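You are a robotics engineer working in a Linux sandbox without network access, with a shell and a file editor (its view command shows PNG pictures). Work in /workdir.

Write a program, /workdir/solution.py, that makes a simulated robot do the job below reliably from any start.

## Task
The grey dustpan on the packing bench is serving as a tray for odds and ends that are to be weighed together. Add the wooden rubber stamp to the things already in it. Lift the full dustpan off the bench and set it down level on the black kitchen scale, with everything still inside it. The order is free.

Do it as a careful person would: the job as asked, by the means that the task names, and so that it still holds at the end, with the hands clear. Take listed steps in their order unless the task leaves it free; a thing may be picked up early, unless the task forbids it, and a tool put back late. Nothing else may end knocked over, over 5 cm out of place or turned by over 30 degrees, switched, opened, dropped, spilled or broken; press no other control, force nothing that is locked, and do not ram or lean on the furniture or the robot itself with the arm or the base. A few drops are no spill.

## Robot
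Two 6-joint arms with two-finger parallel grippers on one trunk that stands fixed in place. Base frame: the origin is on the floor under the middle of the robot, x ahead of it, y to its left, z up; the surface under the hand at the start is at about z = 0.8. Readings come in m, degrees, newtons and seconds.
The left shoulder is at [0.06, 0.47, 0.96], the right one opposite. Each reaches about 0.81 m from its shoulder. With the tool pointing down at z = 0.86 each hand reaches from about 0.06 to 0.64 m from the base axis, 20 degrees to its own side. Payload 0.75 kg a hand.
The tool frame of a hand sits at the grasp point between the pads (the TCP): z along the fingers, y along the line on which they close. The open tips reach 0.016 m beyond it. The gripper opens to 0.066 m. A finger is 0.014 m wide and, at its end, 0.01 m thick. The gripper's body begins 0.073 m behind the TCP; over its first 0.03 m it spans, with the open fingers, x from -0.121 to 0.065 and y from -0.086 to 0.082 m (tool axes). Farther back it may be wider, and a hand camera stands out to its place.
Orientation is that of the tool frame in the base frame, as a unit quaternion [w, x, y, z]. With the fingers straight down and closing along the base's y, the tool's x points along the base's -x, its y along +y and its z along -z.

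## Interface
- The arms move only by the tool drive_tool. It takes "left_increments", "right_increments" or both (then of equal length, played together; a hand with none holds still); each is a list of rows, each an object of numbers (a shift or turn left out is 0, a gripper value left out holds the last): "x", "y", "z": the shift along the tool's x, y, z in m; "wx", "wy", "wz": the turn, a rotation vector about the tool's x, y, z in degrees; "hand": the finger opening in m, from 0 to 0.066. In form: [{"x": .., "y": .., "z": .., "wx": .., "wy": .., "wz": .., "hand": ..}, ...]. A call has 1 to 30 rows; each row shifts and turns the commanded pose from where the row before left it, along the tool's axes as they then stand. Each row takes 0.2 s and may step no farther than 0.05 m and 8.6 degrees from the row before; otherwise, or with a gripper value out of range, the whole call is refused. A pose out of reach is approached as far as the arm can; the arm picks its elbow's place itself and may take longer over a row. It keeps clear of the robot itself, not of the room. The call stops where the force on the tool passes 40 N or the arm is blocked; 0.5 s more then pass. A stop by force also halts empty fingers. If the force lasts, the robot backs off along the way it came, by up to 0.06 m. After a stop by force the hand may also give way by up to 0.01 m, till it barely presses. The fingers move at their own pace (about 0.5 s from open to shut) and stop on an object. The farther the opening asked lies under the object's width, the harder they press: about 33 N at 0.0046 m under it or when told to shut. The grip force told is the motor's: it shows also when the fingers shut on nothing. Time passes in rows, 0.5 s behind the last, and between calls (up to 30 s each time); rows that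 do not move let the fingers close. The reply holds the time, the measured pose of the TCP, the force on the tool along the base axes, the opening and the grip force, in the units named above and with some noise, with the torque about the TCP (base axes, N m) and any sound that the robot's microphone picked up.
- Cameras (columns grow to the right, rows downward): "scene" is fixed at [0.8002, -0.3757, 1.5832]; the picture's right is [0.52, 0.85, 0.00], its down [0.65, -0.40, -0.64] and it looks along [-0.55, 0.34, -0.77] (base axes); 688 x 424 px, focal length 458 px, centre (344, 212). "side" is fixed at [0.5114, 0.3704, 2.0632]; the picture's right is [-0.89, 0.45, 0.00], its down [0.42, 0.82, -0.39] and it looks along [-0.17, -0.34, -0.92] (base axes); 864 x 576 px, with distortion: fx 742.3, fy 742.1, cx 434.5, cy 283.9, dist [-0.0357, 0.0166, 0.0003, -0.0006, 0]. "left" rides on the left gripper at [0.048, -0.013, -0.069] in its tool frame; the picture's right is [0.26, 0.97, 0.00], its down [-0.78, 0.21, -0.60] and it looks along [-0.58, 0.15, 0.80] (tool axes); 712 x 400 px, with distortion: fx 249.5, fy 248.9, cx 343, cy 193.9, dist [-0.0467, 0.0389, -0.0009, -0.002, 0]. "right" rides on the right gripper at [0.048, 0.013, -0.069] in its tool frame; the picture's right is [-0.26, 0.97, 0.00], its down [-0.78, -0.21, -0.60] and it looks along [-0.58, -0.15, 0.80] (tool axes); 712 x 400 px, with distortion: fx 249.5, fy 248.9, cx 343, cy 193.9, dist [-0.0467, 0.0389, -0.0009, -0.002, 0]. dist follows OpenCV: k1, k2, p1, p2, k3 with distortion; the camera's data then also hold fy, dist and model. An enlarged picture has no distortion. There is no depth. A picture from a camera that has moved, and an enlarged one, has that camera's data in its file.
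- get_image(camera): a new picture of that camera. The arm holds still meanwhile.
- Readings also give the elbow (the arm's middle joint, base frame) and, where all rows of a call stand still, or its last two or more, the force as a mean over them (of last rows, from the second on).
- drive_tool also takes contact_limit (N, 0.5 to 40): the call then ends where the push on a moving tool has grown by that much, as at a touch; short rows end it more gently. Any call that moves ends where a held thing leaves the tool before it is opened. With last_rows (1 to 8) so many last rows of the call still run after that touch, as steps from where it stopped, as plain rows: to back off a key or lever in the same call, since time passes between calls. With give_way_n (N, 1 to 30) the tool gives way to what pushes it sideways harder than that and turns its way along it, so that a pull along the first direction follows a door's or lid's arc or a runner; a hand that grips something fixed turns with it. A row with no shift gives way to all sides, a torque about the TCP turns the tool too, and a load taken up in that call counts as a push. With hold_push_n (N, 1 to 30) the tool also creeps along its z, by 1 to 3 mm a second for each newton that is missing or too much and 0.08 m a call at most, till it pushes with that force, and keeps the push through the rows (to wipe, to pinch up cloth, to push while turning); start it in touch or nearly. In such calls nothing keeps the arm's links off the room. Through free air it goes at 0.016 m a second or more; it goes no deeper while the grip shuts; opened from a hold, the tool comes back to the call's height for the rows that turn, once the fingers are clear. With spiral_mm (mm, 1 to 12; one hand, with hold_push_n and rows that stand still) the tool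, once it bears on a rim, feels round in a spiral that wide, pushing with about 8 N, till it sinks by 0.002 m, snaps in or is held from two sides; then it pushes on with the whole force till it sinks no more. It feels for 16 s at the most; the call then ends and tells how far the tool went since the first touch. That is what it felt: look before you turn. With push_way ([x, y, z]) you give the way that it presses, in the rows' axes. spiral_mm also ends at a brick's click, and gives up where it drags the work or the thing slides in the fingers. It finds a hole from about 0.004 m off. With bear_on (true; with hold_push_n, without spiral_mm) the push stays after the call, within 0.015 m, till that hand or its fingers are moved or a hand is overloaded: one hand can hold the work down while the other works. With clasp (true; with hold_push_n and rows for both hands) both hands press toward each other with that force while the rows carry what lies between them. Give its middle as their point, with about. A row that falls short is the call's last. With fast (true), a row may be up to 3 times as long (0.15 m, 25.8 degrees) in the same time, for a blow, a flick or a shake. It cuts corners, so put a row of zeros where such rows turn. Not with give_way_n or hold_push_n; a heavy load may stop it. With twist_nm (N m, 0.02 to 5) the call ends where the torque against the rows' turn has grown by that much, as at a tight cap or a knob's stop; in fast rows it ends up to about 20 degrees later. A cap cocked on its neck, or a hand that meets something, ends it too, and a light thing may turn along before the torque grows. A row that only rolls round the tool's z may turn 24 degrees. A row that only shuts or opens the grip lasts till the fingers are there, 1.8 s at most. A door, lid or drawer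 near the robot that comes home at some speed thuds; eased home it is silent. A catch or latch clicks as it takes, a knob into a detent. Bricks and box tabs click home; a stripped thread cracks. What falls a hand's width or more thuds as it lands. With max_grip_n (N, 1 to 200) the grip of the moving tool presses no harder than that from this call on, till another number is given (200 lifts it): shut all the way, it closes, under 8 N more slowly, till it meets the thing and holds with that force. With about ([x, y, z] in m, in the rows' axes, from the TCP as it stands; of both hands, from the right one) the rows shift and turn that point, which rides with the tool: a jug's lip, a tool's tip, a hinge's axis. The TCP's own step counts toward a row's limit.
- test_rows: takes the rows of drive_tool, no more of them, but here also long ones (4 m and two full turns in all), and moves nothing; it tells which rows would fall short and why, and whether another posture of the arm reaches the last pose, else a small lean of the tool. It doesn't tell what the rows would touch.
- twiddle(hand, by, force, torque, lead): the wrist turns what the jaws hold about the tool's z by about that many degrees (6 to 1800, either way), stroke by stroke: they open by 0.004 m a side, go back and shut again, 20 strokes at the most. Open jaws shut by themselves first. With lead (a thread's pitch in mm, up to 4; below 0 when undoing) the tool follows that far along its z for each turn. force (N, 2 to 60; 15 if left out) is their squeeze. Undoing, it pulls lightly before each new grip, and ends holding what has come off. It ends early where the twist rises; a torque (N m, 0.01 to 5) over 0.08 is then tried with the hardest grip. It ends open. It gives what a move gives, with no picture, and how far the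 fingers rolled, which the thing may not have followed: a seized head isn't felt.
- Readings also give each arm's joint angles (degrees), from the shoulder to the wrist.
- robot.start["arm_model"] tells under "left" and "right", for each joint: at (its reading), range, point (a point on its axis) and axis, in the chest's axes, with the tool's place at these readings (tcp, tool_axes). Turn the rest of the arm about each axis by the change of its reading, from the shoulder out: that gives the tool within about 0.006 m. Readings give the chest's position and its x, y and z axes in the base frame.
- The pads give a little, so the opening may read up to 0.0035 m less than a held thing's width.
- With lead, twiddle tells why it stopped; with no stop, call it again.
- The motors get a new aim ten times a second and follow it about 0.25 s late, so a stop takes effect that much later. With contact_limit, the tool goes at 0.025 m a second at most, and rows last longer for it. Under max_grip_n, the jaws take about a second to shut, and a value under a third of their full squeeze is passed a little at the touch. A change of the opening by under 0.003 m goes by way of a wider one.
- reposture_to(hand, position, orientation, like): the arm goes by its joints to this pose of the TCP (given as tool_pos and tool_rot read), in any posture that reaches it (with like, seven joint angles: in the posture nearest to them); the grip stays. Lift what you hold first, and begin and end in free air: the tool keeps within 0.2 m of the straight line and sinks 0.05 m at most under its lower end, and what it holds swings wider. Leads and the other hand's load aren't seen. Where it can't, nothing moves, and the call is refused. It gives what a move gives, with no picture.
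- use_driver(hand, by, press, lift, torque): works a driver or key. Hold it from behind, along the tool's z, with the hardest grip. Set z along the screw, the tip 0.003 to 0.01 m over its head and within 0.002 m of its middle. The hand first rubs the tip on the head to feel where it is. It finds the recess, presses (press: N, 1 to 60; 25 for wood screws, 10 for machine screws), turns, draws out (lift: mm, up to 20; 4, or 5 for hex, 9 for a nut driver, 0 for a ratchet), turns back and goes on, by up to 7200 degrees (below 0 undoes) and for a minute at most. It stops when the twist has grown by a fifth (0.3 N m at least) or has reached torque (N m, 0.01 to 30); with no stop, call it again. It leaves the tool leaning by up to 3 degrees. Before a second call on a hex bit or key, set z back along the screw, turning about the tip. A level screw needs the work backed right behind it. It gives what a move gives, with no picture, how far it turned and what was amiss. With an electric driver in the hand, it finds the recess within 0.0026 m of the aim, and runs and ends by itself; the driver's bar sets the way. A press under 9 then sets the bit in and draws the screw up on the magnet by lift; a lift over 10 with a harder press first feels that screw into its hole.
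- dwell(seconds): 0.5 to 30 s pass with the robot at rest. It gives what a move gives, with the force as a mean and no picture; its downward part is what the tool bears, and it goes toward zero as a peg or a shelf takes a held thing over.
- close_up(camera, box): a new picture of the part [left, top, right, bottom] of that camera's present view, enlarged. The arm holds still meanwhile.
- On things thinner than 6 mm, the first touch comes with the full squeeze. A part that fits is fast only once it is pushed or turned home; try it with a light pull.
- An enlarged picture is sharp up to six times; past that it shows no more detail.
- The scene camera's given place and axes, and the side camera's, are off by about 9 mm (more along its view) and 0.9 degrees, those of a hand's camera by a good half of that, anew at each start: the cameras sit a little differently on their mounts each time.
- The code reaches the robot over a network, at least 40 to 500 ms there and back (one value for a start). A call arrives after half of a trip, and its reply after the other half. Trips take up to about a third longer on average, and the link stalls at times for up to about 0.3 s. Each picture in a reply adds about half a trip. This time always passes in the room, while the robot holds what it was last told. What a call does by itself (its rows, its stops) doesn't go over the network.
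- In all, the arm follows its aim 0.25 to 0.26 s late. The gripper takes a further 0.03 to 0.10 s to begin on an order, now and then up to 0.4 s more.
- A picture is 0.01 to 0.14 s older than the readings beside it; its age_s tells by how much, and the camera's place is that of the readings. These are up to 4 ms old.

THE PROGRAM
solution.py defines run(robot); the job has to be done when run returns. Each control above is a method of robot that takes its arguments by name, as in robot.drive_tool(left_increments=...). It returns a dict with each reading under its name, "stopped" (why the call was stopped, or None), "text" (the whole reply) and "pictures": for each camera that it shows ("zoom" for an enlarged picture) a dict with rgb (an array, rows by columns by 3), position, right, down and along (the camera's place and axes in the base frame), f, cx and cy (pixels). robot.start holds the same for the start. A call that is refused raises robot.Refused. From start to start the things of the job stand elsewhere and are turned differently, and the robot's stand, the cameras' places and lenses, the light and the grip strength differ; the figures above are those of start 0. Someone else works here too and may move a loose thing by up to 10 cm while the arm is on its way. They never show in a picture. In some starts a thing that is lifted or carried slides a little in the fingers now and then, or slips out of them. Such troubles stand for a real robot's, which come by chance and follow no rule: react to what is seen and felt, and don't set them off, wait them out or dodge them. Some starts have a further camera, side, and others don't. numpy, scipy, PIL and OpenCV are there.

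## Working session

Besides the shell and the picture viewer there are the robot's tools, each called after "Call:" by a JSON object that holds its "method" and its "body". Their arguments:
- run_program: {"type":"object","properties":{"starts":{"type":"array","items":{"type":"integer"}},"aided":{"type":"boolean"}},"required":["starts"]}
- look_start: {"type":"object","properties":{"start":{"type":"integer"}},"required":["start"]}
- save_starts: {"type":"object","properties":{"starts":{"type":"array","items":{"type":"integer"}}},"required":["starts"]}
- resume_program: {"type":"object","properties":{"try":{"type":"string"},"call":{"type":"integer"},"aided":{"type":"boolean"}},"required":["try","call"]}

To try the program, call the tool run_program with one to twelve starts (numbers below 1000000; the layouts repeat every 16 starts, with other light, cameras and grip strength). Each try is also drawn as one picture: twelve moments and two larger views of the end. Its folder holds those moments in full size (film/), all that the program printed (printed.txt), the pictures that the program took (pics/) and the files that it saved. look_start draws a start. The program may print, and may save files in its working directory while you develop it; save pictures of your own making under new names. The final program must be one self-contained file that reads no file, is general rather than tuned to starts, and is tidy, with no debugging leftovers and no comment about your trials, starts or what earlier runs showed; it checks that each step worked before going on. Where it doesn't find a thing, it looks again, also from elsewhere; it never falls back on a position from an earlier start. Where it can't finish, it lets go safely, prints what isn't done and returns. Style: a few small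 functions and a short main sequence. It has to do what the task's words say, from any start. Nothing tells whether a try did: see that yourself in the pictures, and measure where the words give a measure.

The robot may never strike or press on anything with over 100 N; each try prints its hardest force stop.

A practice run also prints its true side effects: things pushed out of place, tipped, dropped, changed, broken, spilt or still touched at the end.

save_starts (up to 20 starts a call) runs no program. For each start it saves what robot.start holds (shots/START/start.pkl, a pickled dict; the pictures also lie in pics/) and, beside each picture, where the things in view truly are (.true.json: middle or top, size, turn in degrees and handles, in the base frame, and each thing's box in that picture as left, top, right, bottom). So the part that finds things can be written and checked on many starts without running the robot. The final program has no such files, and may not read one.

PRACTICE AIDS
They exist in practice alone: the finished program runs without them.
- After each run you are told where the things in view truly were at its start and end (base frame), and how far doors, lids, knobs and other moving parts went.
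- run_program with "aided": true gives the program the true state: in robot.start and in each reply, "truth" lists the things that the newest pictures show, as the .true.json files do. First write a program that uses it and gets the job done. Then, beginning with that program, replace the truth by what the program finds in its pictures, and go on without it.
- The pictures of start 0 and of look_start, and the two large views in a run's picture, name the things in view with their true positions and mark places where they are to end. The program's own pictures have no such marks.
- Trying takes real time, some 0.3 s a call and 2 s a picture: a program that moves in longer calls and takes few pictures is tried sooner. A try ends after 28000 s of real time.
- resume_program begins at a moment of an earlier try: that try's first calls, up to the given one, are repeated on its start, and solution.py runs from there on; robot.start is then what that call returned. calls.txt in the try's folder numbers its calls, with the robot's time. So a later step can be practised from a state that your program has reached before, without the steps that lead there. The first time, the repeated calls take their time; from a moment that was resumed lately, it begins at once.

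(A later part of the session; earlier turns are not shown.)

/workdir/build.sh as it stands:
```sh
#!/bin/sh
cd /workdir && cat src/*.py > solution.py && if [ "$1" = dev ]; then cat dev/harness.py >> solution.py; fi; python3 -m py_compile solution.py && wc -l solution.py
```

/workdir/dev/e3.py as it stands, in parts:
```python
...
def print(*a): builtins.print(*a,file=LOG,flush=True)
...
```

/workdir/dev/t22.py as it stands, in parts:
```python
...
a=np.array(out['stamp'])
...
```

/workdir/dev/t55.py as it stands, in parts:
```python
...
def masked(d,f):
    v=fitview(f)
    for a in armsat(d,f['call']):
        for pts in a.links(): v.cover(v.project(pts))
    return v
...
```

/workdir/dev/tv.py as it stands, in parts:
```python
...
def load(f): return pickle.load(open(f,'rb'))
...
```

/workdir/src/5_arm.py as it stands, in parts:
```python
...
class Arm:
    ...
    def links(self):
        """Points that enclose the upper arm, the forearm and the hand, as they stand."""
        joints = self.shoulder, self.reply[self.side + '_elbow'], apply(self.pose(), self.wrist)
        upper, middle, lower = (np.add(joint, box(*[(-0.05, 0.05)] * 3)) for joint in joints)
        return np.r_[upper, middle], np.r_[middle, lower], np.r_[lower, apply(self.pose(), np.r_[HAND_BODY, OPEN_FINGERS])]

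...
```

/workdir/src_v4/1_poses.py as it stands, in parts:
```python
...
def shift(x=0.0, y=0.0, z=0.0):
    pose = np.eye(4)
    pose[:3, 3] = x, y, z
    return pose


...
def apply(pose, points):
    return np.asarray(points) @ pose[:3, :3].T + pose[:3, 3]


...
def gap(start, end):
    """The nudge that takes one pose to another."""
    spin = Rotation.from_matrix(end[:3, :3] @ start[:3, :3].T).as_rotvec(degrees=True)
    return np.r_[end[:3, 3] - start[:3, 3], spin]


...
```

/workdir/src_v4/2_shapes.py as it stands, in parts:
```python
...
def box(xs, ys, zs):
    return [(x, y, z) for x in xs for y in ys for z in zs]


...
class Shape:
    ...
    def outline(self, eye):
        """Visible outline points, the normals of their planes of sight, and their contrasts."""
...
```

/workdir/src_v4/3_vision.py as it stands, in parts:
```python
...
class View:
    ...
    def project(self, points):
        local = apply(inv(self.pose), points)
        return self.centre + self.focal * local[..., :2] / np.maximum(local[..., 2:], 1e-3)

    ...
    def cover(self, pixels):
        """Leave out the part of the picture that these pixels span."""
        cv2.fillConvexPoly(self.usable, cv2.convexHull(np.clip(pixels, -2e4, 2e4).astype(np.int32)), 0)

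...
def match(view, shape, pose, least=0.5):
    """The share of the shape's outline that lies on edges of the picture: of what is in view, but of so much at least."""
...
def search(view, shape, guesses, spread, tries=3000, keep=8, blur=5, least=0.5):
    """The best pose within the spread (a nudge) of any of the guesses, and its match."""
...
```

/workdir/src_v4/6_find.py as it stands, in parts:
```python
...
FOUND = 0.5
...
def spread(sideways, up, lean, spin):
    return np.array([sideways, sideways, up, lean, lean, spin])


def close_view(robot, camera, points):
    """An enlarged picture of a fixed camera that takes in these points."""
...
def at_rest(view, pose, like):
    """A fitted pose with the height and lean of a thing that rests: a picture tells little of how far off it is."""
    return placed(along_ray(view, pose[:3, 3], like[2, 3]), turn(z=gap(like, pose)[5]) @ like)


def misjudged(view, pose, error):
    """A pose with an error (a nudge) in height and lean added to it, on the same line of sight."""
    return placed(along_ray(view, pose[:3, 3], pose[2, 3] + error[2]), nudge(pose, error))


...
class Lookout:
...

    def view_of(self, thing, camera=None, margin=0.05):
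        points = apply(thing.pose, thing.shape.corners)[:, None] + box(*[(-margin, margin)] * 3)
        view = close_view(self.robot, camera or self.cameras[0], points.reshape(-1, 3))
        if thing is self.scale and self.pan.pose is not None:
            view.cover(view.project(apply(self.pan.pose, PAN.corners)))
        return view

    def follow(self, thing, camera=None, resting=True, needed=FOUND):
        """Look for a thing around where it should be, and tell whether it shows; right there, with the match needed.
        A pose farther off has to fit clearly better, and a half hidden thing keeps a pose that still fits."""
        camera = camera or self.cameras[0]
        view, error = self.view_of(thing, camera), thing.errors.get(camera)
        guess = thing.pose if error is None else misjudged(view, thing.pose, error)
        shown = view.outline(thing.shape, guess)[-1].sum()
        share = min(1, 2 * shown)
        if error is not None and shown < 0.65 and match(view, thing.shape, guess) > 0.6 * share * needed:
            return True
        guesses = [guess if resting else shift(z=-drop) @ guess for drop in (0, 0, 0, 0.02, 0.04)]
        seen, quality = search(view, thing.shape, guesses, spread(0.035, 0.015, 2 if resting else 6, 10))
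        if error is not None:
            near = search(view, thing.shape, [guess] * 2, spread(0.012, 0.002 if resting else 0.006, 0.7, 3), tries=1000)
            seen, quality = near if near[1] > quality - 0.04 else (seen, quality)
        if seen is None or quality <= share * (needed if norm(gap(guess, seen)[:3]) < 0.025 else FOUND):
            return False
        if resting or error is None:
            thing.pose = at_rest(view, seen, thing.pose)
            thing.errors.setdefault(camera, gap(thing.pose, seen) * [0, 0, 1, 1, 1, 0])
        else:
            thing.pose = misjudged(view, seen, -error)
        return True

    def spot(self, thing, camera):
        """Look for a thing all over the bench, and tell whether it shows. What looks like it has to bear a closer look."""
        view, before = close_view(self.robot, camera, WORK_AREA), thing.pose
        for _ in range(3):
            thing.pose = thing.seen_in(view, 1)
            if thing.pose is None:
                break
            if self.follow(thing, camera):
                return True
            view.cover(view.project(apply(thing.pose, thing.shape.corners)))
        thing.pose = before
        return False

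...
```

View /workdir/pics/a.png

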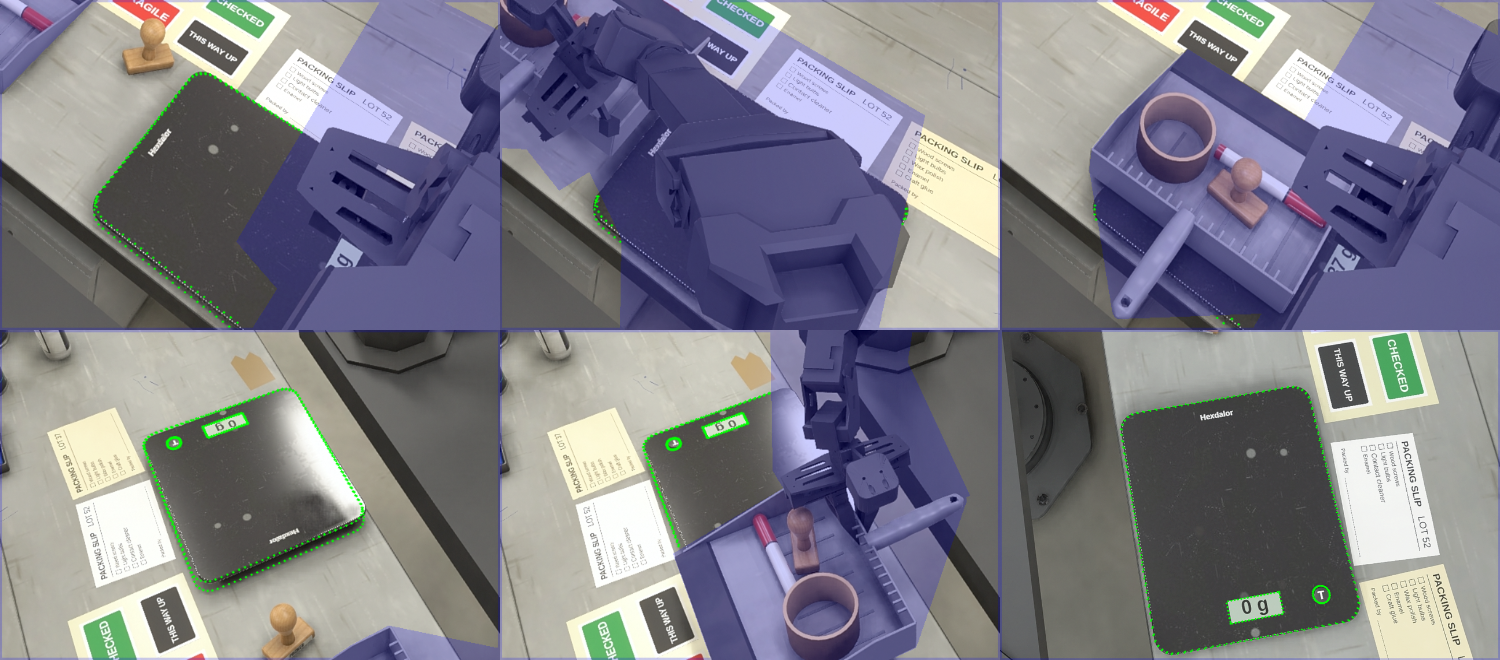

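```bash
cd /workdir; python3 - <<'E'
p='src/6_find.py'; s=open(p).read()
old=s[s.index('    def view_of('):s.index('    def spot(')]
new='''    def view_of(self, thing, camera=None, margin=0.05):
        """An enlarged picture of a thing. The edges of the pan and of the dark arms must not be taken for the scale's."""
        camera = camera or self.cameras[0]
        points = apply(thing.pose, thing.shape.corners)[:, None] + box(*[(-margin, margin)] * 3)
        view = close_view(self.robot, camera, points.reshape(-1, 3))
        if thing is self.scale:
            hiding = [] if self.pan.pose is None else [apply(self.pan.pose, PAN.corners)]
            hiding += [link for arm in self.arms for link in arm.links() if camera in thing.errors]
            for corners in hiding:
                view.cover(view.project(corners))
        return view

    def follow(self, thing, camera=None, resting=True, needed=FOUND):
        """Look for a thing around where it should be, and tell whether it shows; right there, with the match needed.
        The farther off a pose is, the better it has to fit. A hidden thing keeps its pose while nothing speaks against it."""
        camera = camera or self.cameras[0]
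        view, error = self.view_of(thing, camera), thing.errors.get(camera)
        guess = thing.pose if error is None else misjudged(view, thing.pose, error)
        shown, fit = view.outline(thing.shape, guess)[-1].sum(), match(view, thing.shape, guess)
        share = min(1, 2 * shown)
        if error is not None and (shown < 0.25 or shown < 0.65 and fit > 0.6 * share * needed):
            return True
        guesses = [guess if resting else shift(z=-drop) @ guess for drop in (0, 0, 0, 0.02, 0.04)]
        seen, quality = search(view, thing.shape, guesses, spread(0.035, 0.015, 2 if resting else 6, 10))
        if error is not None:
            near = search(view, thing.shape, [guess] * 2, spread(0.012, 0.002 if resting else 0.006, 0.7, 3), tries=1000)
            seen, quality = near if near[1] > quality - 0.04 else (seen, quality)
            seen = guess if resting and fit > 0.9 * quality else seen
        if seen is None or quality <= share * (needed if norm(gap(guess, seen)[:3]) < 0.025 else FOUND):
            return False
        if resting or error is None:
            thing.pose = at_rest(view, seen, thing.pose)
            thing.errors.setdefault(camera, gap(thing.pose, seen) * [0, 0, 1, 1, 1, 0])
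        else:
            thing.pose = misjudged(view, seen, -error)
        return True

'''
s=s.replace(old,new); open(p,'w').write(s)
E
python3 - <<'E'
import pickle,numpy as np
R=pickle.load(open('/workdir/dev/masked.pkl','rb'))
# what the new rule decides for the later looks at the scale
from collections import Counter
C=Counter()
for r in R:
    if r[3]: continue
    shown,fit,q=r[6:9]; share=min(1,2*shown)
    k='hidden' if shown<0.25 else 'half' if shown<0.65 and fit>0.3*share else 'kept' if fit>0.9*q and q>0.5*share else 'lost' if q<=0.5*share else 'moved'
    C[k]+=1
    if k in('lost','moved') and not r[0].startswith('030_start332'): print(k,*r[:3],np.round(r[4:9],2),np.round(r[9:]))
print(C)
E
cat dev/fault_move.py
```

```text
Counter({'kept': 408, 'half': 45, 'hidden': 16, 'moved': 11})


# ---- DEV fault: the believed place of a thing is wrong by up to 10 cm, as if it had been moved
_F = dict(done=set())
def _off(thing, key, lookout, angles=(0, 360)):
    if key in _F['done']: return
    _F['done'].add(key)
    rng = np.random.default_rng(int(abs(lookout.pan.pose[0, 3]) * 1e6) % 9973)
    a, r = np.radians(rng.uniform(*angles)), rng.uniform(0.04, 0.10)
    thing.pose = nudge(thing.pose, np.array([r * np.cos(a), r * np.sin(a), 0, 0, 0, rng.uniform(-10, 10)]))
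    log('FAULT', key, round(r * np.cos(a), 3), round(r * np.sin(a), 3))
_LK = []
_li = Lookout.__init__
def _li2(self, *a): _li(self, *a); _LK.append(self)
Lookout.__init__ = _li2
_take = take
def take(lookout, arm, thing, *a, **k):
    L = _LK[0]
    _off(thing, thing.name + ' before take', L, (110, 250) if thing.name == 'stamp' else (70, 290))
    _take(lookout, arm, thing, *a, **k)
    if thing.name == 'stamp': _off(L.pan, 'pan under stamp', L, (120, 290))
    elif arm.side == 'right': _off(L.scale, 'scale', L)
```

```bash
cd /workdir; ./build.sh dev; cat dev/fault_move.py >> solution.py; python3 -m py_compile solution.py
```

```text
1086 solution.py
```

Call:
{"method": "run_program", "body": {"starts": [2010,2014,2003], "aided": true}}

```text
start 2010: the program ran to its end; ended at 254 s after 143 calls; force stops 0; side effects: none; picture: runs/035_start2010/film.png
truly, at the start (base frame, m): rubber stamp middle [0.472, -0.15, 0.839], turned 140.0 degrees; dustpan top [0.4, 0.087, 0.805], turned 0.0 degrees; dustpan middle [0.362, 0.087, 0.832], turned 0.0 degrees; kitchen scale pan top [0.375, -0.332, 0.824], turned 0.0 degrees; empty tape core middle [0.4, 0.148, 0.828], turned -90.0 degrees; marker pen middle [0.425, 0.037, 0.813], turned -90.0 degrees; kitchen scale middle [0.375, -0.35, 0.812], turned 0.0 degrees; kitchen scale tare button middle [0.453, -0.456, 0.825], slid to -0.0 (shut 0.0, open 0.002); packing slip middle [0.56, -0.362, 0.8]; this way up label middle [0.548, -0.203, 0.801], turned -90.0 degrees; packing slip middle [0.56, -0.525, 0.8]; fragile label middle [0.548, -0.097, 0.801], turned -90.0 degrees; checked label middle [0.621, -0.203, 0.801], turned -90.0 degrees; label backing sheet middle [0.585, -0.15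, 0.8], turned -90.0 degrees; sponge middle [0.57, 0.29, 0.816]; heavy label middle [0.621, -0.097, 0.801], turned -90.0 degrees
truly, at the end (base frame, m): rubber stamp middle [0.358, -0.336, 0.867], turned 77.0 degrees; dustpan top [0.374, -0.307, 0.829], turned -1.0 degrees; dustpan middle [0.336, -0.306, 0.856], turned -1.0 degrees; kitchen scale pan top [0.375, -0.332, 0.824], turned 0.0 degrees; marker pen middle [0.399, -0.358, 0.837], turned -91.0 degrees; kitchen scale middle [0.375, -0.35, 0.812], turned 0.0 degrees; kitchen scale tare button middle [0.453, -0.456, 0.825], slid to -0.0 (shut 0.0, open 0.002); empty tape core middle [0.374, -0.247, 0.852], turned -91.0 degrees
truly, parts that move: kitchen scale tare button slides from 0 (shut) to 2 (open) mm: -0 at the start, -0 to -0 on the way, -0 at the end; top desk pedestal drawer slides from 0 (shut) to 455 (open) mm: 0 at the start, 0 to 0 on the way, 0 at the end
Looking again, since the stamp seems to have been moved.
Looking again, since the dustpan seems to have been moved.
Done: the dustpan is on the scale, with the stamp and its other things in it.

start 2014: the program ran to its end; ended at 307 s after 167 calls; force stops 0; side effects: none; picture: runs/035_start2014/film.png
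truly, at the start (base frame, m): rubber stamp middle [0.427, -0.045, 0.839], turned -162.0 degrees; dustpan top [0.4, 0.137, 0.805], turned 0.0 degrees; dustpan middle [0.362, 0.137, 0.832], turned 0.0 degrees; kitchen scale pan top [0.375, -0.282, 0.824], turned 0.0 degrees; empty tape core middle [0.4, 0.197, 0.828], turned -90.0 degrees; marker pen middle [0.425, 0.087, 0.813], turned -90.0 degrees; kitchen scale middle [0.375, -0.3, 0.812], turned 0.0 degrees; kitchen scale tare button middle [0.453, -0.406, 0.825], slid to -0.0 (shut 0.0, open 0.002); this way up label middle [0.548, -0.153, 0.801], turned -90.0 degrees; fragile label middle [0.548, -0.047, 0.801], turned -90.0 degrees; packing slip middle [0.56, -0.312, 0.8]
truly, at the end (base frame, m): rubber stamp middle [0.365, -0.298, 0.867], turned -99.0 degrees; dustpan top [0.385, -0.256, 0.829], turned -2.0 degrees; dustpan middle [0.347, -0.255, 0.856], turned -2.0 degrees; kitchen scale pan top [0.375, -0.282, 0.824], turned 0.0 degrees; marker pen middle [0.408, -0.307, 0.837], turned -92.0 degrees; kitchen scale tare button middle [0.453, -0.406, 0.825], slid to -0.0 (shut 0.0, open 0.002); kitchen scale middle [0.375, -0.3, 0.812], turned 0.0 degrees; empty tape core middle [0.388, -0.197, 0.852], turned -93.0 degrees
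truly, parts that move: kitchen scale tare button slides from 0 (shut) to 2 (open) mm: -0 at the start, -0 to -0 on the way, -0 at the end; top desk pedestal drawer slides from 0 (shut) to 455 (open) mm: 0 at the start, 0 to 0 on the way, 0 at the end
Looking again, since the stamp seems to have been moved.
Looking again, since the dustpan seems to have been moved.
Done: the dustpan is on the scale, with the stamp and its other things in it.

start 2003: the program ran to its end; ended at 248 s after 167 calls; force stops 0; side effects: none; picture: runs/035_start2003/film.png
truly, at the start (base frame, m): rubber stamp middle [0.468, -0.102, 0.839], turned 81.0 degrees; dustpan top [0.45, 0.137, 0.805], turned 0.0 degrees; dustpan middle [0.412, 0.137, 0.832], turned 0.0 degrees; kitchen scale pan top [0.425, -0.282, 0.824], turned 0.0 degrees; empty tape core middle [0.45, 0.197, 0.828], turned -90.0 degrees; marker pen middle [0.475, 0.087, 0.813], turned -90.0 degrees; kitchen scale middle [0.425, -0.3, 0.812], turned 0.0 degrees; kitchen scale tare button middle [0.503, -0.406, 0.825], slid to -0.0 (shut 0.0, open 0.002); fragile label middle [0.598, -0.047, 0.801], turned -90.0 degrees; this way up label middle [0.598, -0.153, 0.801], turned -90.0 degrees
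truly, at the end (base frame, m): rubber stamp middle [0.411, -0.301, 0.867], turned 97.0 degrees; dustpan top [0.423, -0.262, 0.829], turned 0.0 degrees; dustpan middle [0.385, -0.262, 0.856], turned 0.0 degrees; kitchen scale pan top [0.425, -0.282, 0.824], turned 0.0 degrees; marker pen middle [0.449, -0.312, 0.837], turned -89.0 degrees; kitchen scale middle [0.425, -0.3, 0.812], turned 0.0 degrees; kitchen scale tare button middle [0.503, -0.406, 0.825], slid to -0.0 (shut 0.0, open 0.002); empty tape core middle [0.423, -0.202, 0.852], turned -90.0 degrees
truly, parts that move: kitchen scale tare button slides from 0 (shut) to 2 (open) mm: -0 at the start, -0 to -0 on the way, -0 at the end; top desk pedestal drawer slides from 0 (shut) to 455 (open) mm: 0 at the start, 0 to 0 on the way, 0 at the end
Looking again, since the stamp seems to have been moved.
Looking again, since the dustpan seems to have been moved.
Done: the dustpan is on the scale, with the stamp and its other things in it.
```

```bash
cd /workdir; ./build.sh; rm -rf src_v5; cp -r src src_v5; cp solution.py solution_clean_v5.py; df -h /workdir | tail -1
```

```text
992 solution.py
/dev/vda        252G  8.2G   73G  11% /
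```

Call:
{"method": "run_program", "body": {"starts": [2023,2024,2025,2026,2027,2028,2029,2030,2031,2032,2033,2034]}}

```text
start 2023: the program ran to its end; ended at 223 s after 126 calls; force stops 0; side effects: none; picture: runs/036_start2023/film.png
truly, at the start (base frame, m): rubber stamp middle [0.437, -0.103, 0.839], turned 53.0 degrees; dustpan top [0.4, 0.137, 0.805], turned 0.0 degrees; dustpan middle [0.362, 0.137, 0.832], turned 0.0 degrees; kitchen scale pan top [0.375, -0.282, 0.824], turned 0.0 degrees; empty tape core middle [0.4, 0.197, 0.828], turned -90.0 degrees; marker pen middle [0.425, 0.087, 0.813], turned -90.0 degrees; kitchen scale middle [0.375, -0.3, 0.812], turned 0.0 degrees; kitchen scale tare button middle [0.453, -0.406, 0.825], slid to -0.0 (shut 0.0, open 0.002); this way up label middle [0.548, -0.153, 0.801], turned -90.0 degrees; fragile label middle [0.548, -0.047, 0.801], turned -90.0 degrees; packing slip middle [0.56, -0.312, 0.8]; label backing sheet middle [0.585, -0.1, 0.8], turned -90.0 degrees; checked label middle [0.621, -0.153, 0.801], turned -90.0 degrees
truly, at the end (base frame, m): rubber stamp middle [0.368, -0.303, 0.867], turned 82.0 degrees; dustpan top [0.38, -0.262, 0.829], turned 2.0 degrees; dustpan middle [0.342, -0.263, 0.856], turned 2.0 degrees; kitchen scale pan top [0.375, -0.282, 0.824], turned 0.0 degrees; marker pen middle [0.402, -0.312, 0.836], turned -89.0 degrees; kitchen scale tare button middle [0.453, -0.406, 0.825], slid to -0.0 (shut 0.0, open 0.002); kitchen scale middle [0.375, -0.3, 0.812], turned 0.0 degrees; empty tape core middle [0.377, -0.202, 0.852], turned -89.0 degrees
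truly, parts that move: kitchen scale tare button slides from 0 (shut) to 2 (open) mm: -0 at the start, -0 to -0 on the way, -0 at the end; top desk pedestal drawer slides from 0 (shut) to 455 (open) mm: 0 at the start, 0 to 0 on the way, 0 at the end
Done: the dustpan is on the scale, with the stamp and its other things in it.

start 2024: the program ran to its end; ended at 163 s after 114 calls; force stops 0; side effects: none; picture: runs/036_start2024/film.png
truly, at the start (base frame, m): rubber stamp middle [0.476, -0.095, 0.839], turned -12.0 degrees; dustpan top [0.4, 0.137, 0.805], turned 0.0 degrees; dustpan middle [0.362, 0.137, 0.832], turned 0.0 degrees; kitchen scale pan top [0.375, -0.282, 0.824], turned 0.0 degrees; kitchen scale middle [0.375, -0.3, 0.812], turned 0.0 degrees; empty tape core middle [0.4, 0.197, 0.828], turned -90.0 degrees; marker pen middle [0.425, 0.087, 0.813], turned -90.0 degrees; this way up label middle [0.548, -0.153, 0.801], turned -90.0 degrees; kitchen scale tare button middle [0.453, -0.406, 0.825], slid to -0.0 (shut 0.0, open 0.002); packing slip middle [0.56, -0.312, 0.8]; fragile label middle [0.548, -0.047, 0.801], turned -90.0 degrees; label backing sheet middle [0.585, -0.1, 0.8], turned -90.0 degrees; checked label middle [0.621, -0.153, 0.801], turned -90.0 degrees; heavy label middle [0.621, -0.047, 0.801], turned -90.0 degrees; sponge middle [0.57, 0.34, 0.816]; packing slip middle [0.56, -0.475, 0.8]
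truly, at the end (base frame, m): rubber stamp middle [0.349, -0.288, 0.867], turned 79.0 degrees; dustpan top [0.367, -0.254, 0.829], turned -1.0 degrees; dustpan middle [0.33, -0.253, 0.856], turned -1.0 degrees; kitchen scale pan top [0.375, -0.282, 0.824], turned 0.0 degrees; marker pen middle [0.391, -0.305, 0.837], turned -91.0 degrees; kitchen scale tare button middle [0.453, -0.406, 0.825], slid to -0.0 (shut 0.0, open 0.002); kitchen scale middle [0.375, -0.3, 0.812], turned 0.0 degrees; empty tape core middle [0.368, -0.193, 0.852], turned -91.0 degrees
truly, parts that move: kitchen scale tare button slides from 0 (shut) to 2 (open) mm: -0 at the start, -0 to -0 on the way, -0 at the end
Looking again, since the stamp seems to have been moved.
Done: the dustpan is on the scale, with the stamp and its other things in it.

start 2025: the program ran to its end; ended at 202 s after 136 calls; force stops 0; side effects: none; picture: runs/036_start2025/film.png
truly, at the start (base frame, m): rubber stamp middle [0.459, -0.071, 0.839], turned -13.0 degrees; dustpan top [0.45, 0.137, 0.805], turned 0.0 degrees; dustpan middle [0.412, 0.137, 0.832], turned 0.0 degrees; kitchen scale pan top [0.425, -0.282, 0.824], turned 0.0 degrees; empty tape core middle [0.45, 0.198, 0.828], turned -90.0 degrees; marker pen middle [0.475, 0.087, 0.813], turned -90.0 degrees; kitchen scale middle [0.425, -0.3, 0.812], turned 0.0 degrees; this way up label middle [0.598, -0.153, 0.801], turned -90.0 degrees; fragile label middle [0.598, -0.047, 0.801], turned -90.0 degrees; kitchen scale tare button middle [0.503, -0.406, 0.825], slid to -0.0 (shut 0.0, open 0.002); label backing sheet middle [0.635, -0.1, 0.8], turned -90.0 degrees; sponge middle [0.62, 0.34, 0.816]; packing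 slip middle [0.61, -0.312, 0.8]; heavy label middle [0.671, -0.047, 0.801], turned -90.0 degrees; checked label middle [0.671, -0.153, 0.801], turned -90.0 degrees
truly, at the end (base frame, m): rubber stamp middle [0.407, -0.299, 0.867], turned -89.0 degrees; dustpan top [0.428, -0.259, 0.829], turned 0.0 degrees; dustpan middle [0.39, -0.259, 0.856], turned 0.0 degrees; kitchen scale pan top [0.425, -0.282, 0.824], turned 0.0 degrees; marker pen middle [0.443, -0.309, 0.836], turned -90.0 degrees; kitchen scale middle [0.425, -0.3, 0.812], turned 0.0 degrees; kitchen scale tare button middle [0.503, -0.406, 0.825], slid to -0.0 (shut 0.0, open 0.002); empty tape core middle [0.426, -0.199, 0.852], turned -91.0 degrees
truly, parts that move: kitchen scale tare button slides from 0 (shut) to 2 (open) mm: -0 at the start, -0 to -0 on the way, -0 at the end; top desk pedestal drawer slides from 0 (shut) to 455 (open) mm: 0 at the start, 0 to 0 on the way, 0 at the end
Done: the dustpan is on the scale, with the stamp and its other things in it.

start 2026: the program ran to its end; ended at 227 s after 156 calls; force stops 0; side effects: none; picture: runs/036_start2026/film.png
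truly, at the start (base frame, m): rubber stamp middle [0.472, -0.15, 0.839], turned 140.0 degrees; dustpan top [0.4, 0.087, 0.805], turned 0.0 degrees; dustpan middle [0.362, 0.087, 0.832], turned 0.0 degrees; kitchen scale pan top [0.375, -0.332, 0.824], turned 0.0 degrees; empty tape core middle [0.4, 0.148, 0.828], turned -90.0 degrees; marker pen middle [0.425, 0.037, 0.813], turned -90.0 degrees; kitchen scale middle [0.375, -0.35, 0.812], turned 0.0 degrees; kitchen scale tare button middle [0.453, -0.456, 0.825], slid to -0.0 (shut 0.0, open 0.002); packing slip middle [0.56, -0.362, 0.8]; this way up label middle [0.548, -0.203, 0.801], turned -90.0 degrees; fragile label middle [0.548, -0.097, 0.801], turned -90.0 degrees; sponge middle [0.57, 0.29, 0.816]; label backing sheet middle [0.585, -0.15, 0.8], turned -90.0 degrees; checked label middle [0.621, -0.203, 0.801], turned -90.0 degrees; heavy label middle [0.621, -0.097, 0.801], turned -90.0 degrees; packing slip middle [0.56, -0.525, 0.8]
truly, at the end (base frame, m): rubber stamp middle [0.351, -0.348, 0.867], turned 94.0 degrees; dustpan top [0.37, -0.311, 0.829], turned 0.0 degrees; dustpan middle [0.333, -0.311, 0.856], turned 0.0 degrees; kitchen scale pan top [0.375, -0.332, 0.824], turned 0.0 degrees; marker pen middle [0.389, -0.362, 0.836], turned -92.0 degrees; kitchen scale middle [0.375, -0.35, 0.812], turned 0.0 degrees; kitchen scale tare button middle [0.453, -0.456, 0.825], slid to -0.0 (shut 0.0, open 0.002); empty tape core middle [0.382, -0.249, 0.852], turned -95.0 degrees
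truly, parts that move: kitchen scale tare button slides from 0 (shut) to 2 (open) mm: -0 at the start, -0 to -0 on the way, -0 at the end
Looking again, since the dustpan slid in the fingers.
Looking again, since the right arm was stopped: stopped in row 2 (right hand): the held thing left the tool; the commanded pose is now the measured one.
Done: the dustpan is on the scale, with the stamp and its other things in it.

start 2027: the program ran to its end; ended at 209 s after 134 calls; force stops 0; side effects: none; picture: runs/036_start2027/film.png
truly, at the start (base frame, m): rubber stamp middle [0.368, -0.072, 0.839], turned 9.0 degrees; dustpan top [0.4, 0.187, 0.805], turned 0.0 degrees; dustpan middle [0.362, 0.187, 0.832], turned 0.0 degrees; kitchen scale pan top [0.375, -0.232, 0.824], turned 0.0 degrees; empty tape core middle [0.4, 0.247, 0.828], turned -90.0 degrees; marker pen middle [0.425, 0.137, 0.813], turned -90.0 degrees; kitchen scale middle [0.375, -0.25, 0.812], turned 0.0 degrees; fragile label middle [0.548, 0.003, 0.801], turned -90.0 degrees; this way up label middle [0.548, -0.103, 0.801], turned -90.0 degrees; kitchen scale tare button middle [0.453, -0.356, 0.825], slid to -0.0 (shut 0.0, open 0.002); sponge middle [0.57, 0.39, 0.816]; label backing sheet middle [0.585, -0.05, 0.8], turned -90.0 degrees; packing slip middle [0.56, -0.262, 0.8]; heavy label middle [0.621, 0.003, 0.801], turned -90.0 degrees
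truly, at the end (base frame, m): rubber stamp middle [0.362, -0.25, 0.867], turned 89.0 degrees; dustpan top [0.377, -0.198, 0.829], turned 1.0 degrees; dustpan middle [0.339, -0.198, 0.856], turned 1.0 degrees; kitchen scale pan top [0.375, -0.232, 0.824], turned 0.0 degrees; kitchen scale tare button middle [0.453, -0.356, 0.825], slid to -0.0 (shut 0.0, open 0.002); marker pen middle [0.402, -0.249, 0.837], turned -90.0 degrees; kitchen scale middle [0.375, -0.25, 0.812], turned 0.0 degrees
truly, parts that move: kitchen scale tare button slides from 0 (shut) to 2 (open) mm: -0 at the start, -0 to -0 on the way, -0 at the end; top desk pedestal drawer slides from 0 (shut) to 455 (open) mm: 0 at the start, 0 to 0 on the way, 0 at the end
Done: the dustpan is on the scale, with the stamp and its other things in it.

start 2028: the program ran to its end; ended at 189 s after 129 calls; force stops 0; side effects: none; picture: runs/036_start2028/film.png
truly, at the start (base frame, m): rubber stamp middle [0.481, -0.05, 0.839], turned -86.0 degrees; dustpan top [0.4, 0.137, 0.805], turned 0.0 degrees; dustpan middle [0.362, 0.137, 0.832], turned 0.0 degrees; kitchen scale pan top [0.375, -0.282, 0.824], turned 0.0 degrees; empty tape core middle [0.4, 0.198, 0.828], turned -90.0 degrees; marker pen middle [0.425, 0.087, 0.813], turned -90.0 degrees; kitchen scale middle [0.375, -0.3, 0.812], turned 0.0 degrees; this way up label middle [0.548, -0.153, 0.801], turned -90.0 degrees; fragile label middle [0.548, -0.047, 0.801], turned -90.0 degrees; label backing sheet middle [0.585, -0.1, 0.8], turned -90.0 degrees; kitchen scale tare button middle [0.453, -0.406, 0.825], slid to -0.0 (shut 0.0, open 0.002); packing slip middle [0.56, -0.312, 0.8]; checked label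 middle [0.621, -0.153, 0.801], turned -90.0 degrees; heavy label middle [0.621, -0.047, 0.801], turned -90.0 degrees; sponge middle [0.57, 0.34, 0.816]; spare tape roll middle [0.705, 0.11, 0.824], turned -90.0 degrees
truly, at the end (base frame, m): rubber stamp middle [0.36, -0.29, 0.867], turned -86.0 degrees; dustpan top [0.378, -0.259, 0.829], turned -2.0 degrees; dustpan middle [0.34, -0.258, 0.856], turned -2.0 degrees; kitchen scale pan top [0.375, -0.282, 0.824], turned 0.0 degrees; marker pen middle [0.401, -0.308, 0.837], turned -91.0 degrees; kitchen scale tare button middle [0.453, -0.406, 0.825], slid to -0.0 (shut 0.0, open 0.002); kitchen scale middle [0.375, -0.3, 0.812], turned 0.0 degrees; empty tape core middle [0.377, -0.198, 0.852], turned -91.0 degrees
truly, parts that move: kitchen scale tare button slides from 0 (shut) to 2 (open) mm: -0 at the start, -0 to -0 on the way, -0 at the end
Done: the dustpan is on the scale, with the stamp and its other things in it.

start 2029: the program ran to its end; ended at 192 s after 133 calls; force stops 0; side effects: none; picture: runs/036_start2029/film.png
truly, at the start (base frame, m): rubber stamp middle [0.468, -0.076, 0.839], turned 114.0 degrees; dustpan top [0.4, 0.137, 0.805], turned 0.0 degrees; dustpan middle [0.362, 0.137, 0.832], turned 0.0 degrees; kitchen scale pan top [0.375, -0.282, 0.824], turned 0.0 degrees; empty tape core middle [0.4, 0.198, 0.828], turned -90.0 degrees; marker pen middle [0.425, 0.087, 0.813], turned -90.0 degrees; kitchen scale middle [0.375, -0.3, 0.812], turned 0.0 degrees; this way up label middle [0.548, -0.153, 0.801], turned -90.0 degrees; fragile label middle [0.548, -0.047, 0.801], turned -90.0 degrees; kitchen scale tare button middle [0.453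, -0.406, 0.825], slid to -0.0 (shut 0.0, open 0.002); label backing sheet middle [0.585, -0.1, 0.8], turned -90.0 degrees; sponge middle [0.57, 0.34, 0.816]; packing slip middle [0.56, -0.312, 0.8]; checked label middle [0.621, -0.153, 0.801], turned -90.0 degrees; heavy label middle [0.621, -0.047, 0.801], turned -90.0 degrees; spare tape roll middle [0.705, 0.11, 0.824], turned -90.0 degrees
truly, at the end (base frame, m): rubber stamp middle [0.364, -0.288, 0.867], turned 85.0 degrees; dustpan top [0.376, -0.25, 0.829], turned 1.0 degrees; dustpan middle [0.339, -0.251, 0.856], turned 1.0 degrees; kitchen scale pan top [0.375, -0.282, 0.824], turned 0.0 degrees; marker pen middle [0.404, -0.3, 0.837], turned -88.0 degrees; kitchen scale tare button middle [0.453, -0.406, 0.825], slid to -0.0 (shut 0.0, open 0.002); kitchen scale middle [0.375, -0.3, 0.812], turned 0.0 degrees; empty tape core middle [0.376, -0.191, 0.852], turned -90.0 degrees
truly, parts that move: kitchen scale tare button slides from 0 (shut) to 2 (open) mm: -0 at the start, -0 to -0 on the way, -0 at the end
Done: the dustpan is on the scale, with the stamp and its other things in it.

start 2030: the program ran to its end; ended at 253 s after 135 calls; force stops 0; side effects: none; picture: runs/036_start2030/film.png
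truly, at the start (base frame, m): rubber stamp middle [0.427, -0.045, 0.839], turned -162.0 degrees; dustpan top [0.4, 0.137, 0.805], turned 0.0 degrees; dustpan middle [0.362, 0.137, 0.832], turned 0.0 degrees; kitchen scale pan top [0.375, -0.282, 0.824], turned 0.0 degrees; empty tape core middle [0.4, 0.197, 0.828], turned -90.0 degrees; marker pen middle [0.425, 0.087, 0.813], turned -90.0 degrees; kitchen scale middle [0.375, -0.3, 0.812], turned 0.0 degrees; fragile label middle [0.548, -0.047, 0.801], turned -90.0 degrees; this way up label middle [0.548, -0.153, 0.801], turned -90.0 degrees; sponge middle [0.57, 0.34, 0.816]; heavy label middle [0.621, -0.047, 0.801], turned -90.0 degrees; label backing sheet middle [0.585, -0.1, 0.8], turned -90.0 degrees; kitchen scale tare button middle [0.453, -0.406, 0.825], slid to -0.0 (shut 0.0, open 0.002); spare tape roll middle [0.705, 0.11, 0.824], turned -90.0 degrees; packing slip middle [0.56, -0.312, 0.8]; checked label middle [0.621, -0.153, 0.801], turned -90.0 degrees
truly, at the end (base frame, m): rubber stamp middle [0.355, -0.285, 0.867], turned -89.0 degrees; dustpan top [0.375, -0.254, 0.829], turned -1.0 degrees; dustpan middle [0.337, -0.254, 0.856], turned -1.0 degrees; kitchen scale pan top [0.375, -0.282, 0.824], turned 0.0 degrees; marker pen middle [0.392, -0.305, 0.836], turned -90.0 degrees; kitchen scale tare button middle [0.453, -0.406, 0.825], slid to -0.0 (shut 0.0, open 0.002); kitchen scale middle [0.375, -0.3, 0.812], turned 0.0 degrees; empty tape core middle [0.376, -0.194, 0.852], turned -91.0 degrees
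truly, parts that move: kitchen scale tare button slides from 0 (shut) to 2 (open) mm: -0 at the start, -0 to -0 on the way, -0 at the end
Done: the dustpan is on the scale, with the stamp and its other things in it.

start 2031: the program ran to its end; ended at 191 s after 134 calls; force stops 0; side effects: none; picture: runs/036_start2031/film.png
truly, at the start (base frame, m): rubber stamp middle [0.428, -0.045, 0.839], turned -38.0 degrees; dustpan top [0.4, 0.187, 0.805], turned 0.0 degrees; dustpan middle [0.362, 0.187, 0.832], turned 0.0 degrees; kitchen scale pan top [0.375, -0.232, 0.824], turned 0.0 degrees; empty tape core middle [0.4, 0.248, 0.828], turned -90.0 degrees; marker pen middle [0.425, 0.137, 0.813], turned -90.0 degrees; kitchen scale middle [0.375, -0.25, 0.812], turned 0.0 degrees; fragile label middle [0.548, 0.003, 0.801], turned -90.0 degrees; kitchen scale tare button middle [0.453, -0.356, 0.825], slid to -0.0 (shut 0.0, open 0.002); sponge middle [0.57, 0.39, 0.816]; this way up label middle [0.548, -0.103, 0.801], turned -90.0 degrees; heavy label middle [0.621, 0.003, 0.801], turned -90.0 degrees; packing slip middle [0.56, -0.262, 0.8]; spare tape roll middle [0.705, 0.16, 0.824], turned -90.0 degrees; label backing sheet middle [0.585, -0.05, 0.8], turned -90.0 degrees; checked label middle [0.621, -0.103, 0.801], turned -90.0 degrees
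truly, at the end (base frame, m): rubber stamp middle [0.353, -0.244, 0.866], turned -88.0 degrees; dustpan top [0.378, -0.206, 0.829], turned 1.0 degrees; dustpan middle [0.34, -0.206, 0.856], turned 1.0 degrees; kitchen scale pan top [0.375, -0.232, 0.824], turned 0.0 degrees; kitchen scale tare button middle [0.453, -0.356, 0.825], slid to -0.0 (shut 0.0, open 0.002); marker pen middle [0.403, -0.256, 0.837], turned -89.0 degrees; kitchen scale middle [0.375, -0.25, 0.812], turned 0.0 degrees
truly, parts that move: kitchen scale tare button slides from 0 (shut) to 2 (open) mm: -0 at the start, -0 to -0 on the way, -0 at the end
Done: the dustpan is on the scale, with the stamp and its other things in it.

start 2032: the program ran to its end; ended at 198 s after 129 calls; force stops 0; side effects: none; picture: runs/036_start2032/film.png
truly, at the start (base frame, m): rubber stamp middle [0.363, -0.114, 0.839], turned -146.0 degrees; dustpan top [0.4, 0.137, 0.805], turned 0.0 degrees; dustpan middle [0.362, 0.137, 0.832], turned 0.0 degrees; kitchen scale pan top [0.375, -0.282, 0.824], turned 0.0 degrees; kitchen scale middle [0.375, -0.3, 0.812], turned 0.0 degrees; kitchen scale tare button middle [0.453, -0.406, 0.825], slid to -0.0 (shut 0.0, open 0.002); marker pen middle [0.425, 0.087, 0.813], turned -90.0 degrees; empty tape core middle [0.4, 0.198, 0.828], turned -90.0 degrees; packing slip middle [0.56, -0.312, 0.8]; this way up label middle [0.548, -0.153, 0.801], turned -90.0 degrees; label backing sheet middle [0.585, -0.1, 0.8], turned -90.0 degrees; checked label middle [0.621, -0.153, 0.801], turned -90.0 degrees; fragile label middle [0.548, -0.047, 0.801], turned -90.0 degrees; packing slip middle [0.56, -0.475, 0.8]; heavy label middle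 [0.621, -0.047, 0.801], turned -90.0 degrees
truly, at the end (base frame, m): rubber stamp middle [0.347, -0.276, 0.866], turned -86.0 degrees; dustpan top [0.377, -0.258, 0.829], turned 0.0 degrees; dustpan middle [0.339, -0.258, 0.856], turned 0.0 degrees; kitchen scale pan top [0.375, -0.282, 0.824], turned 0.0 degrees; marker pen middle [0.402, -0.307, 0.837], turned -89.0 degrees; kitchen scale tare button middle [0.453, -0.406, 0.825], slid to -0.0 (shut 0.0, open 0.002); kitchen scale middle [0.375, -0.3, 0.812], turned 0.0 degrees; empty tape core middle [0.375, -0.198, 0.852], turned -91.0 degrees
truly, parts that move: kitchen scale tare button slides from 0 (shut) to 2 (open) mm: -0 at the start, -0 to -0 on the way, -0 at the end
Done: the dustpan is on the scale, with the stamp and its other things in it.

start 2033: the program ran to its end; ended at 201 s after 128 calls; force stops 0; side effects: none; picture: runs/036_start2033/film.png
truly, at the start (base frame, m): rubber stamp middle [0.459, -0.114, 0.839], turned 12.0 degrees; dustpan top [0.4, 0.137, 0.805], turned 0.0 degrees; dustpan middle [0.362, 0.137, 0.832], turned 0.0 degrees; kitchen scale pan top [0.375, -0.282, 0.824], turned 0.0 degrees; kitchen scale middle [0.375, -0.3, 0.812], turned 0.0 degrees; empty tape core middle [0.4, 0.197, 0.828], turned -90.0 degrees; marker pen middle [0.425, 0.087, 0.813], turned -90.0 degrees; this way up label middle [0.548, -0.153, 0.801], turned -90.0 degrees; kitchen scale tare button middle [0.453, -0.406, 0.825], slid to -0.0 (shut 0.0, open 0.002); packing slip middle [0.56, -0.312, 0.8]; fragile label middle [0.548, -0.047, 0.801], turned -90.0 degrees; label backing sheet middle [0.585, -0.1, 0.8], turned -90.0 degrees; checked label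 middle [0.621, -0.153, 0.801], turned -90.0 degrees; heavy label middle [0.621, -0.047, 0.801], turned -90.0 degrees; sponge middle [0.57, 0.34, 0.816]; packing slip middle [0.56, -0.475, 0.8]
truly, at the end (base frame, m): rubber stamp middle [0.343, -0.302, 0.866], turned 84.0 degrees; dustpan top [0.367, -0.266, 0.829], turned -1.0 degrees; dustpan middle [0.33, -0.266, 0.856], turned -1.0 degrees; kitchen scale pan top [0.375, -0.282, 0.824], turned 0.0 degrees; marker pen middle [0.391, -0.317, 0.837], turned -91.0 degrees; kitchen scale tare button middle [0.453, -0.406, 0.825], slid to -0.0 (shut 0.0, open 0.002); kitchen scale middle [0.375, -0.3, 0.812], turned 0.0 degrees; empty tape core middle [0.367, -0.206, 0.852], turned -91.0 degrees
truly, parts that move: kitchen scale tare button slides from 0 (shut) to 2 (open) mm: -0 at the start, -0 to -0 on the way, -0 at the end
Done: the dustpan is on the scale, with the stamp and its other things in it.

start 2034: the program ran to its end; ended at 171 s after 124 calls; force stops 0; side effects: none; picture: runs/036_start2034/film.png
truly, at the start (base frame, m): rubber stamp middle [0.421, -0.145, 0.839], turned -156.0 degrees; dustpan top [0.45, 0.087, 0.805], turned 0.0 degrees; dustpan middle [0.412, 0.087, 0.832], turned 0.0 degrees; kitchen scale pan top [0.425, -0.332, 0.824], turned 0.0 degrees; empty tape core middle [0.45, 0.148, 0.828], turned -90.0 degrees; marker pen middle [0.475, 0.037, 0.813], turned -90.0 degrees; kitchen scale middle [0.425, -0.35, 0.812], turned 0.0 degrees; kitchen scale tare button middle [0.503, -0.456, 0.825], slid to -0.0 (shut 0.0, open 0.002); this way up label middle [0.598, -0.203, 0.801], turned -90.0 degrees; packing slip middle [0.61, -0.362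, 0.8]; fragile label middle [0.598, -0.097, 0.801], turned -90.0 degrees; label backing sheet middle [0.635, -0.15, 0.8], turned -90.0 degrees; sponge middle [0.62, 0.29, 0.816]; checked label middle [0.671, -0.203, 0.801], turned -90.0 degrees; heavy label middle [0.671, -0.097, 0.801], turned -90.0 degrees; packing slip middle [0.61, -0.525, 0.8]
truly, at the end (base frame, m): rubber stamp middle [0.403, -0.341, 0.867], turned -97.0 degrees; dustpan top [0.427, -0.309, 0.829], turned -1.0 degrees; dustpan middle [0.389, -0.308, 0.856], turned -1.0 degrees; kitchen scale pan top [0.425, -0.332, 0.824], turned 0.0 degrees; marker pen middle [0.451, -0.359, 0.837], turned -91.0 degrees; kitchen scale middle [0.425, -0.35, 0.812], turned 0.0 degrees; empty tape core middle [0.428, -0.248, 0.852], turned -92.0 degrees; kitchen scale tare button middle [0.503, -0.456, 0.825], slid to -0.0 (shut 0.0, open 0.002)
truly, parts that move: kitchen scale tare button slides from 0 (shut) to 2 (open) mm: -0 at the start, -0 to -0 on the way, -0 at the end
Looking again, since the right arm was stopped: stopped in row 1 (right hand): the held thing left the tool; the commanded pose is now the measured one.
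Done: the dustpan is on the scale, with the stamp and its other things in it.
```

```bash
cd /workdir; cat > dev/ends.py <<'E'
import cv2,numpy as np,glob,sys
ims=[]
for d in sorted(glob.glob(f'/workdir/runs/{sys.argv[1]}_start*')):
    p=sorted(glob.glob(d+'/pics/*_zoom.png'))[-1]; im=cv2.resize(cv2.imread(p),(380,250),interpolation=cv2.INTER_AREA); cv2.putText(im,d[-4:],(5,22),0,0.7,(0,255,255),2); ims.append(im)
while len(ims)%4: ims.append(ims[0]*0)
cv2.imwrite('/workdir/pics/a.png',np.vstack([np.hstack(ims[i:i+4]) for i in range(0,len(ims),4)]))
E
python3 dev/ends.py 036; for s in 2024 2026 2034; do cat runs/036_start$s/calls.txt | awk '{printf "%s", substr($4,1,1)}'; echo; done; ls runs/036_start2024/pics | grep png | head -24 | tr '\n' ' '
```

```text
ddcccccccccdgdddgcddccccccdgddgcddgddgdddddcddddccddddddddccccdgdgcdgdgdddcddccdccdccdccdccdccdcdcdcdcdddddddccccc
ddcccccccccdgddgcdgdgdddcddddccddddddddccccdgddgcddgdgdddcddcddddddccccdgddgcddgdgdddcddccddddddccccdgdgcdddddgddgddddcddccdccdccdccdccdcdcdcdcddddddddccccc
ddcccccccccdgddgcdgddgddddcddddccddddddddccccdgdgcdgddgddddcddddddddccccdgdgcdgdgdddcddccdccdccdccdccdccdcdcdcdcdddddddccccc
000_left.png 000_right.png 000_scene.png 000_side.png 004_zoom.png 005_zoom.png 006_zoom.png 007_zoom.png 009_zoom.png 010_zoom.png 011_zoom.png 012_zoom.png 013_zoom.png 016_right.png 021_right.png 022_zoom.png 026_zoom.png 027_zoom.png 029_zoom.png 030_zoom.png 031_zoom.png 032_zoom.png 035_right.png 039_right.png 
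```

View /workdir/pics/a.png

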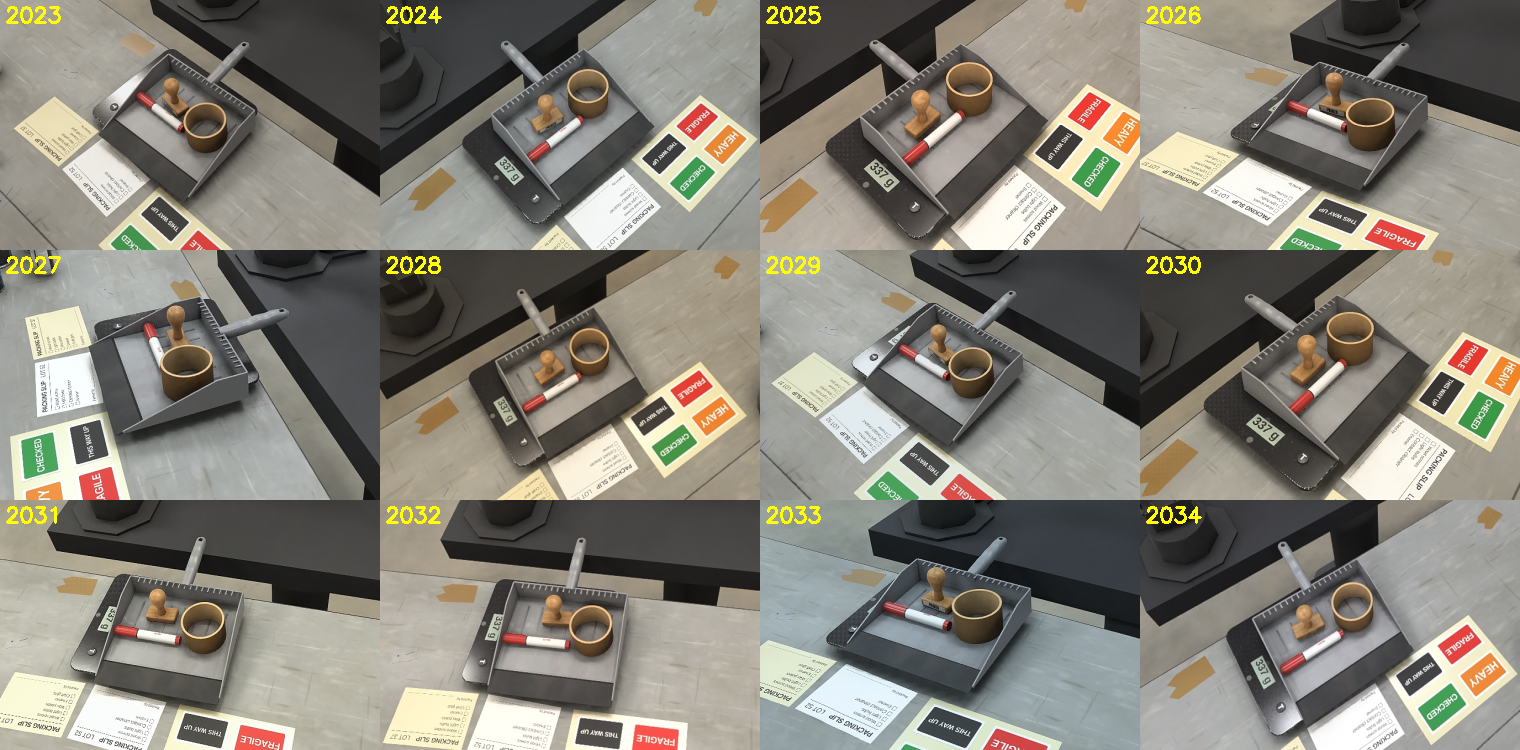

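```bash
cd /workdir; python3 - <<'E'
import cv2,numpy as np
ims=[]
for n in ('013_zoom','021_right','022_zoom','031_zoom'):
    im=cv2.resize(cv2.imread(f'/workdir/runs/036_start2024/pics/{n}.png'),(380,250),interpolation=cv2.INTER_AREA); cv2.putText(im,n,(5,22),0,0.7,(0,255,255),2); ims.append(im)
cv2.imwrite('/workdir/pics/a.png',np.hstack(ims))
E
```

```text
(no output)
```

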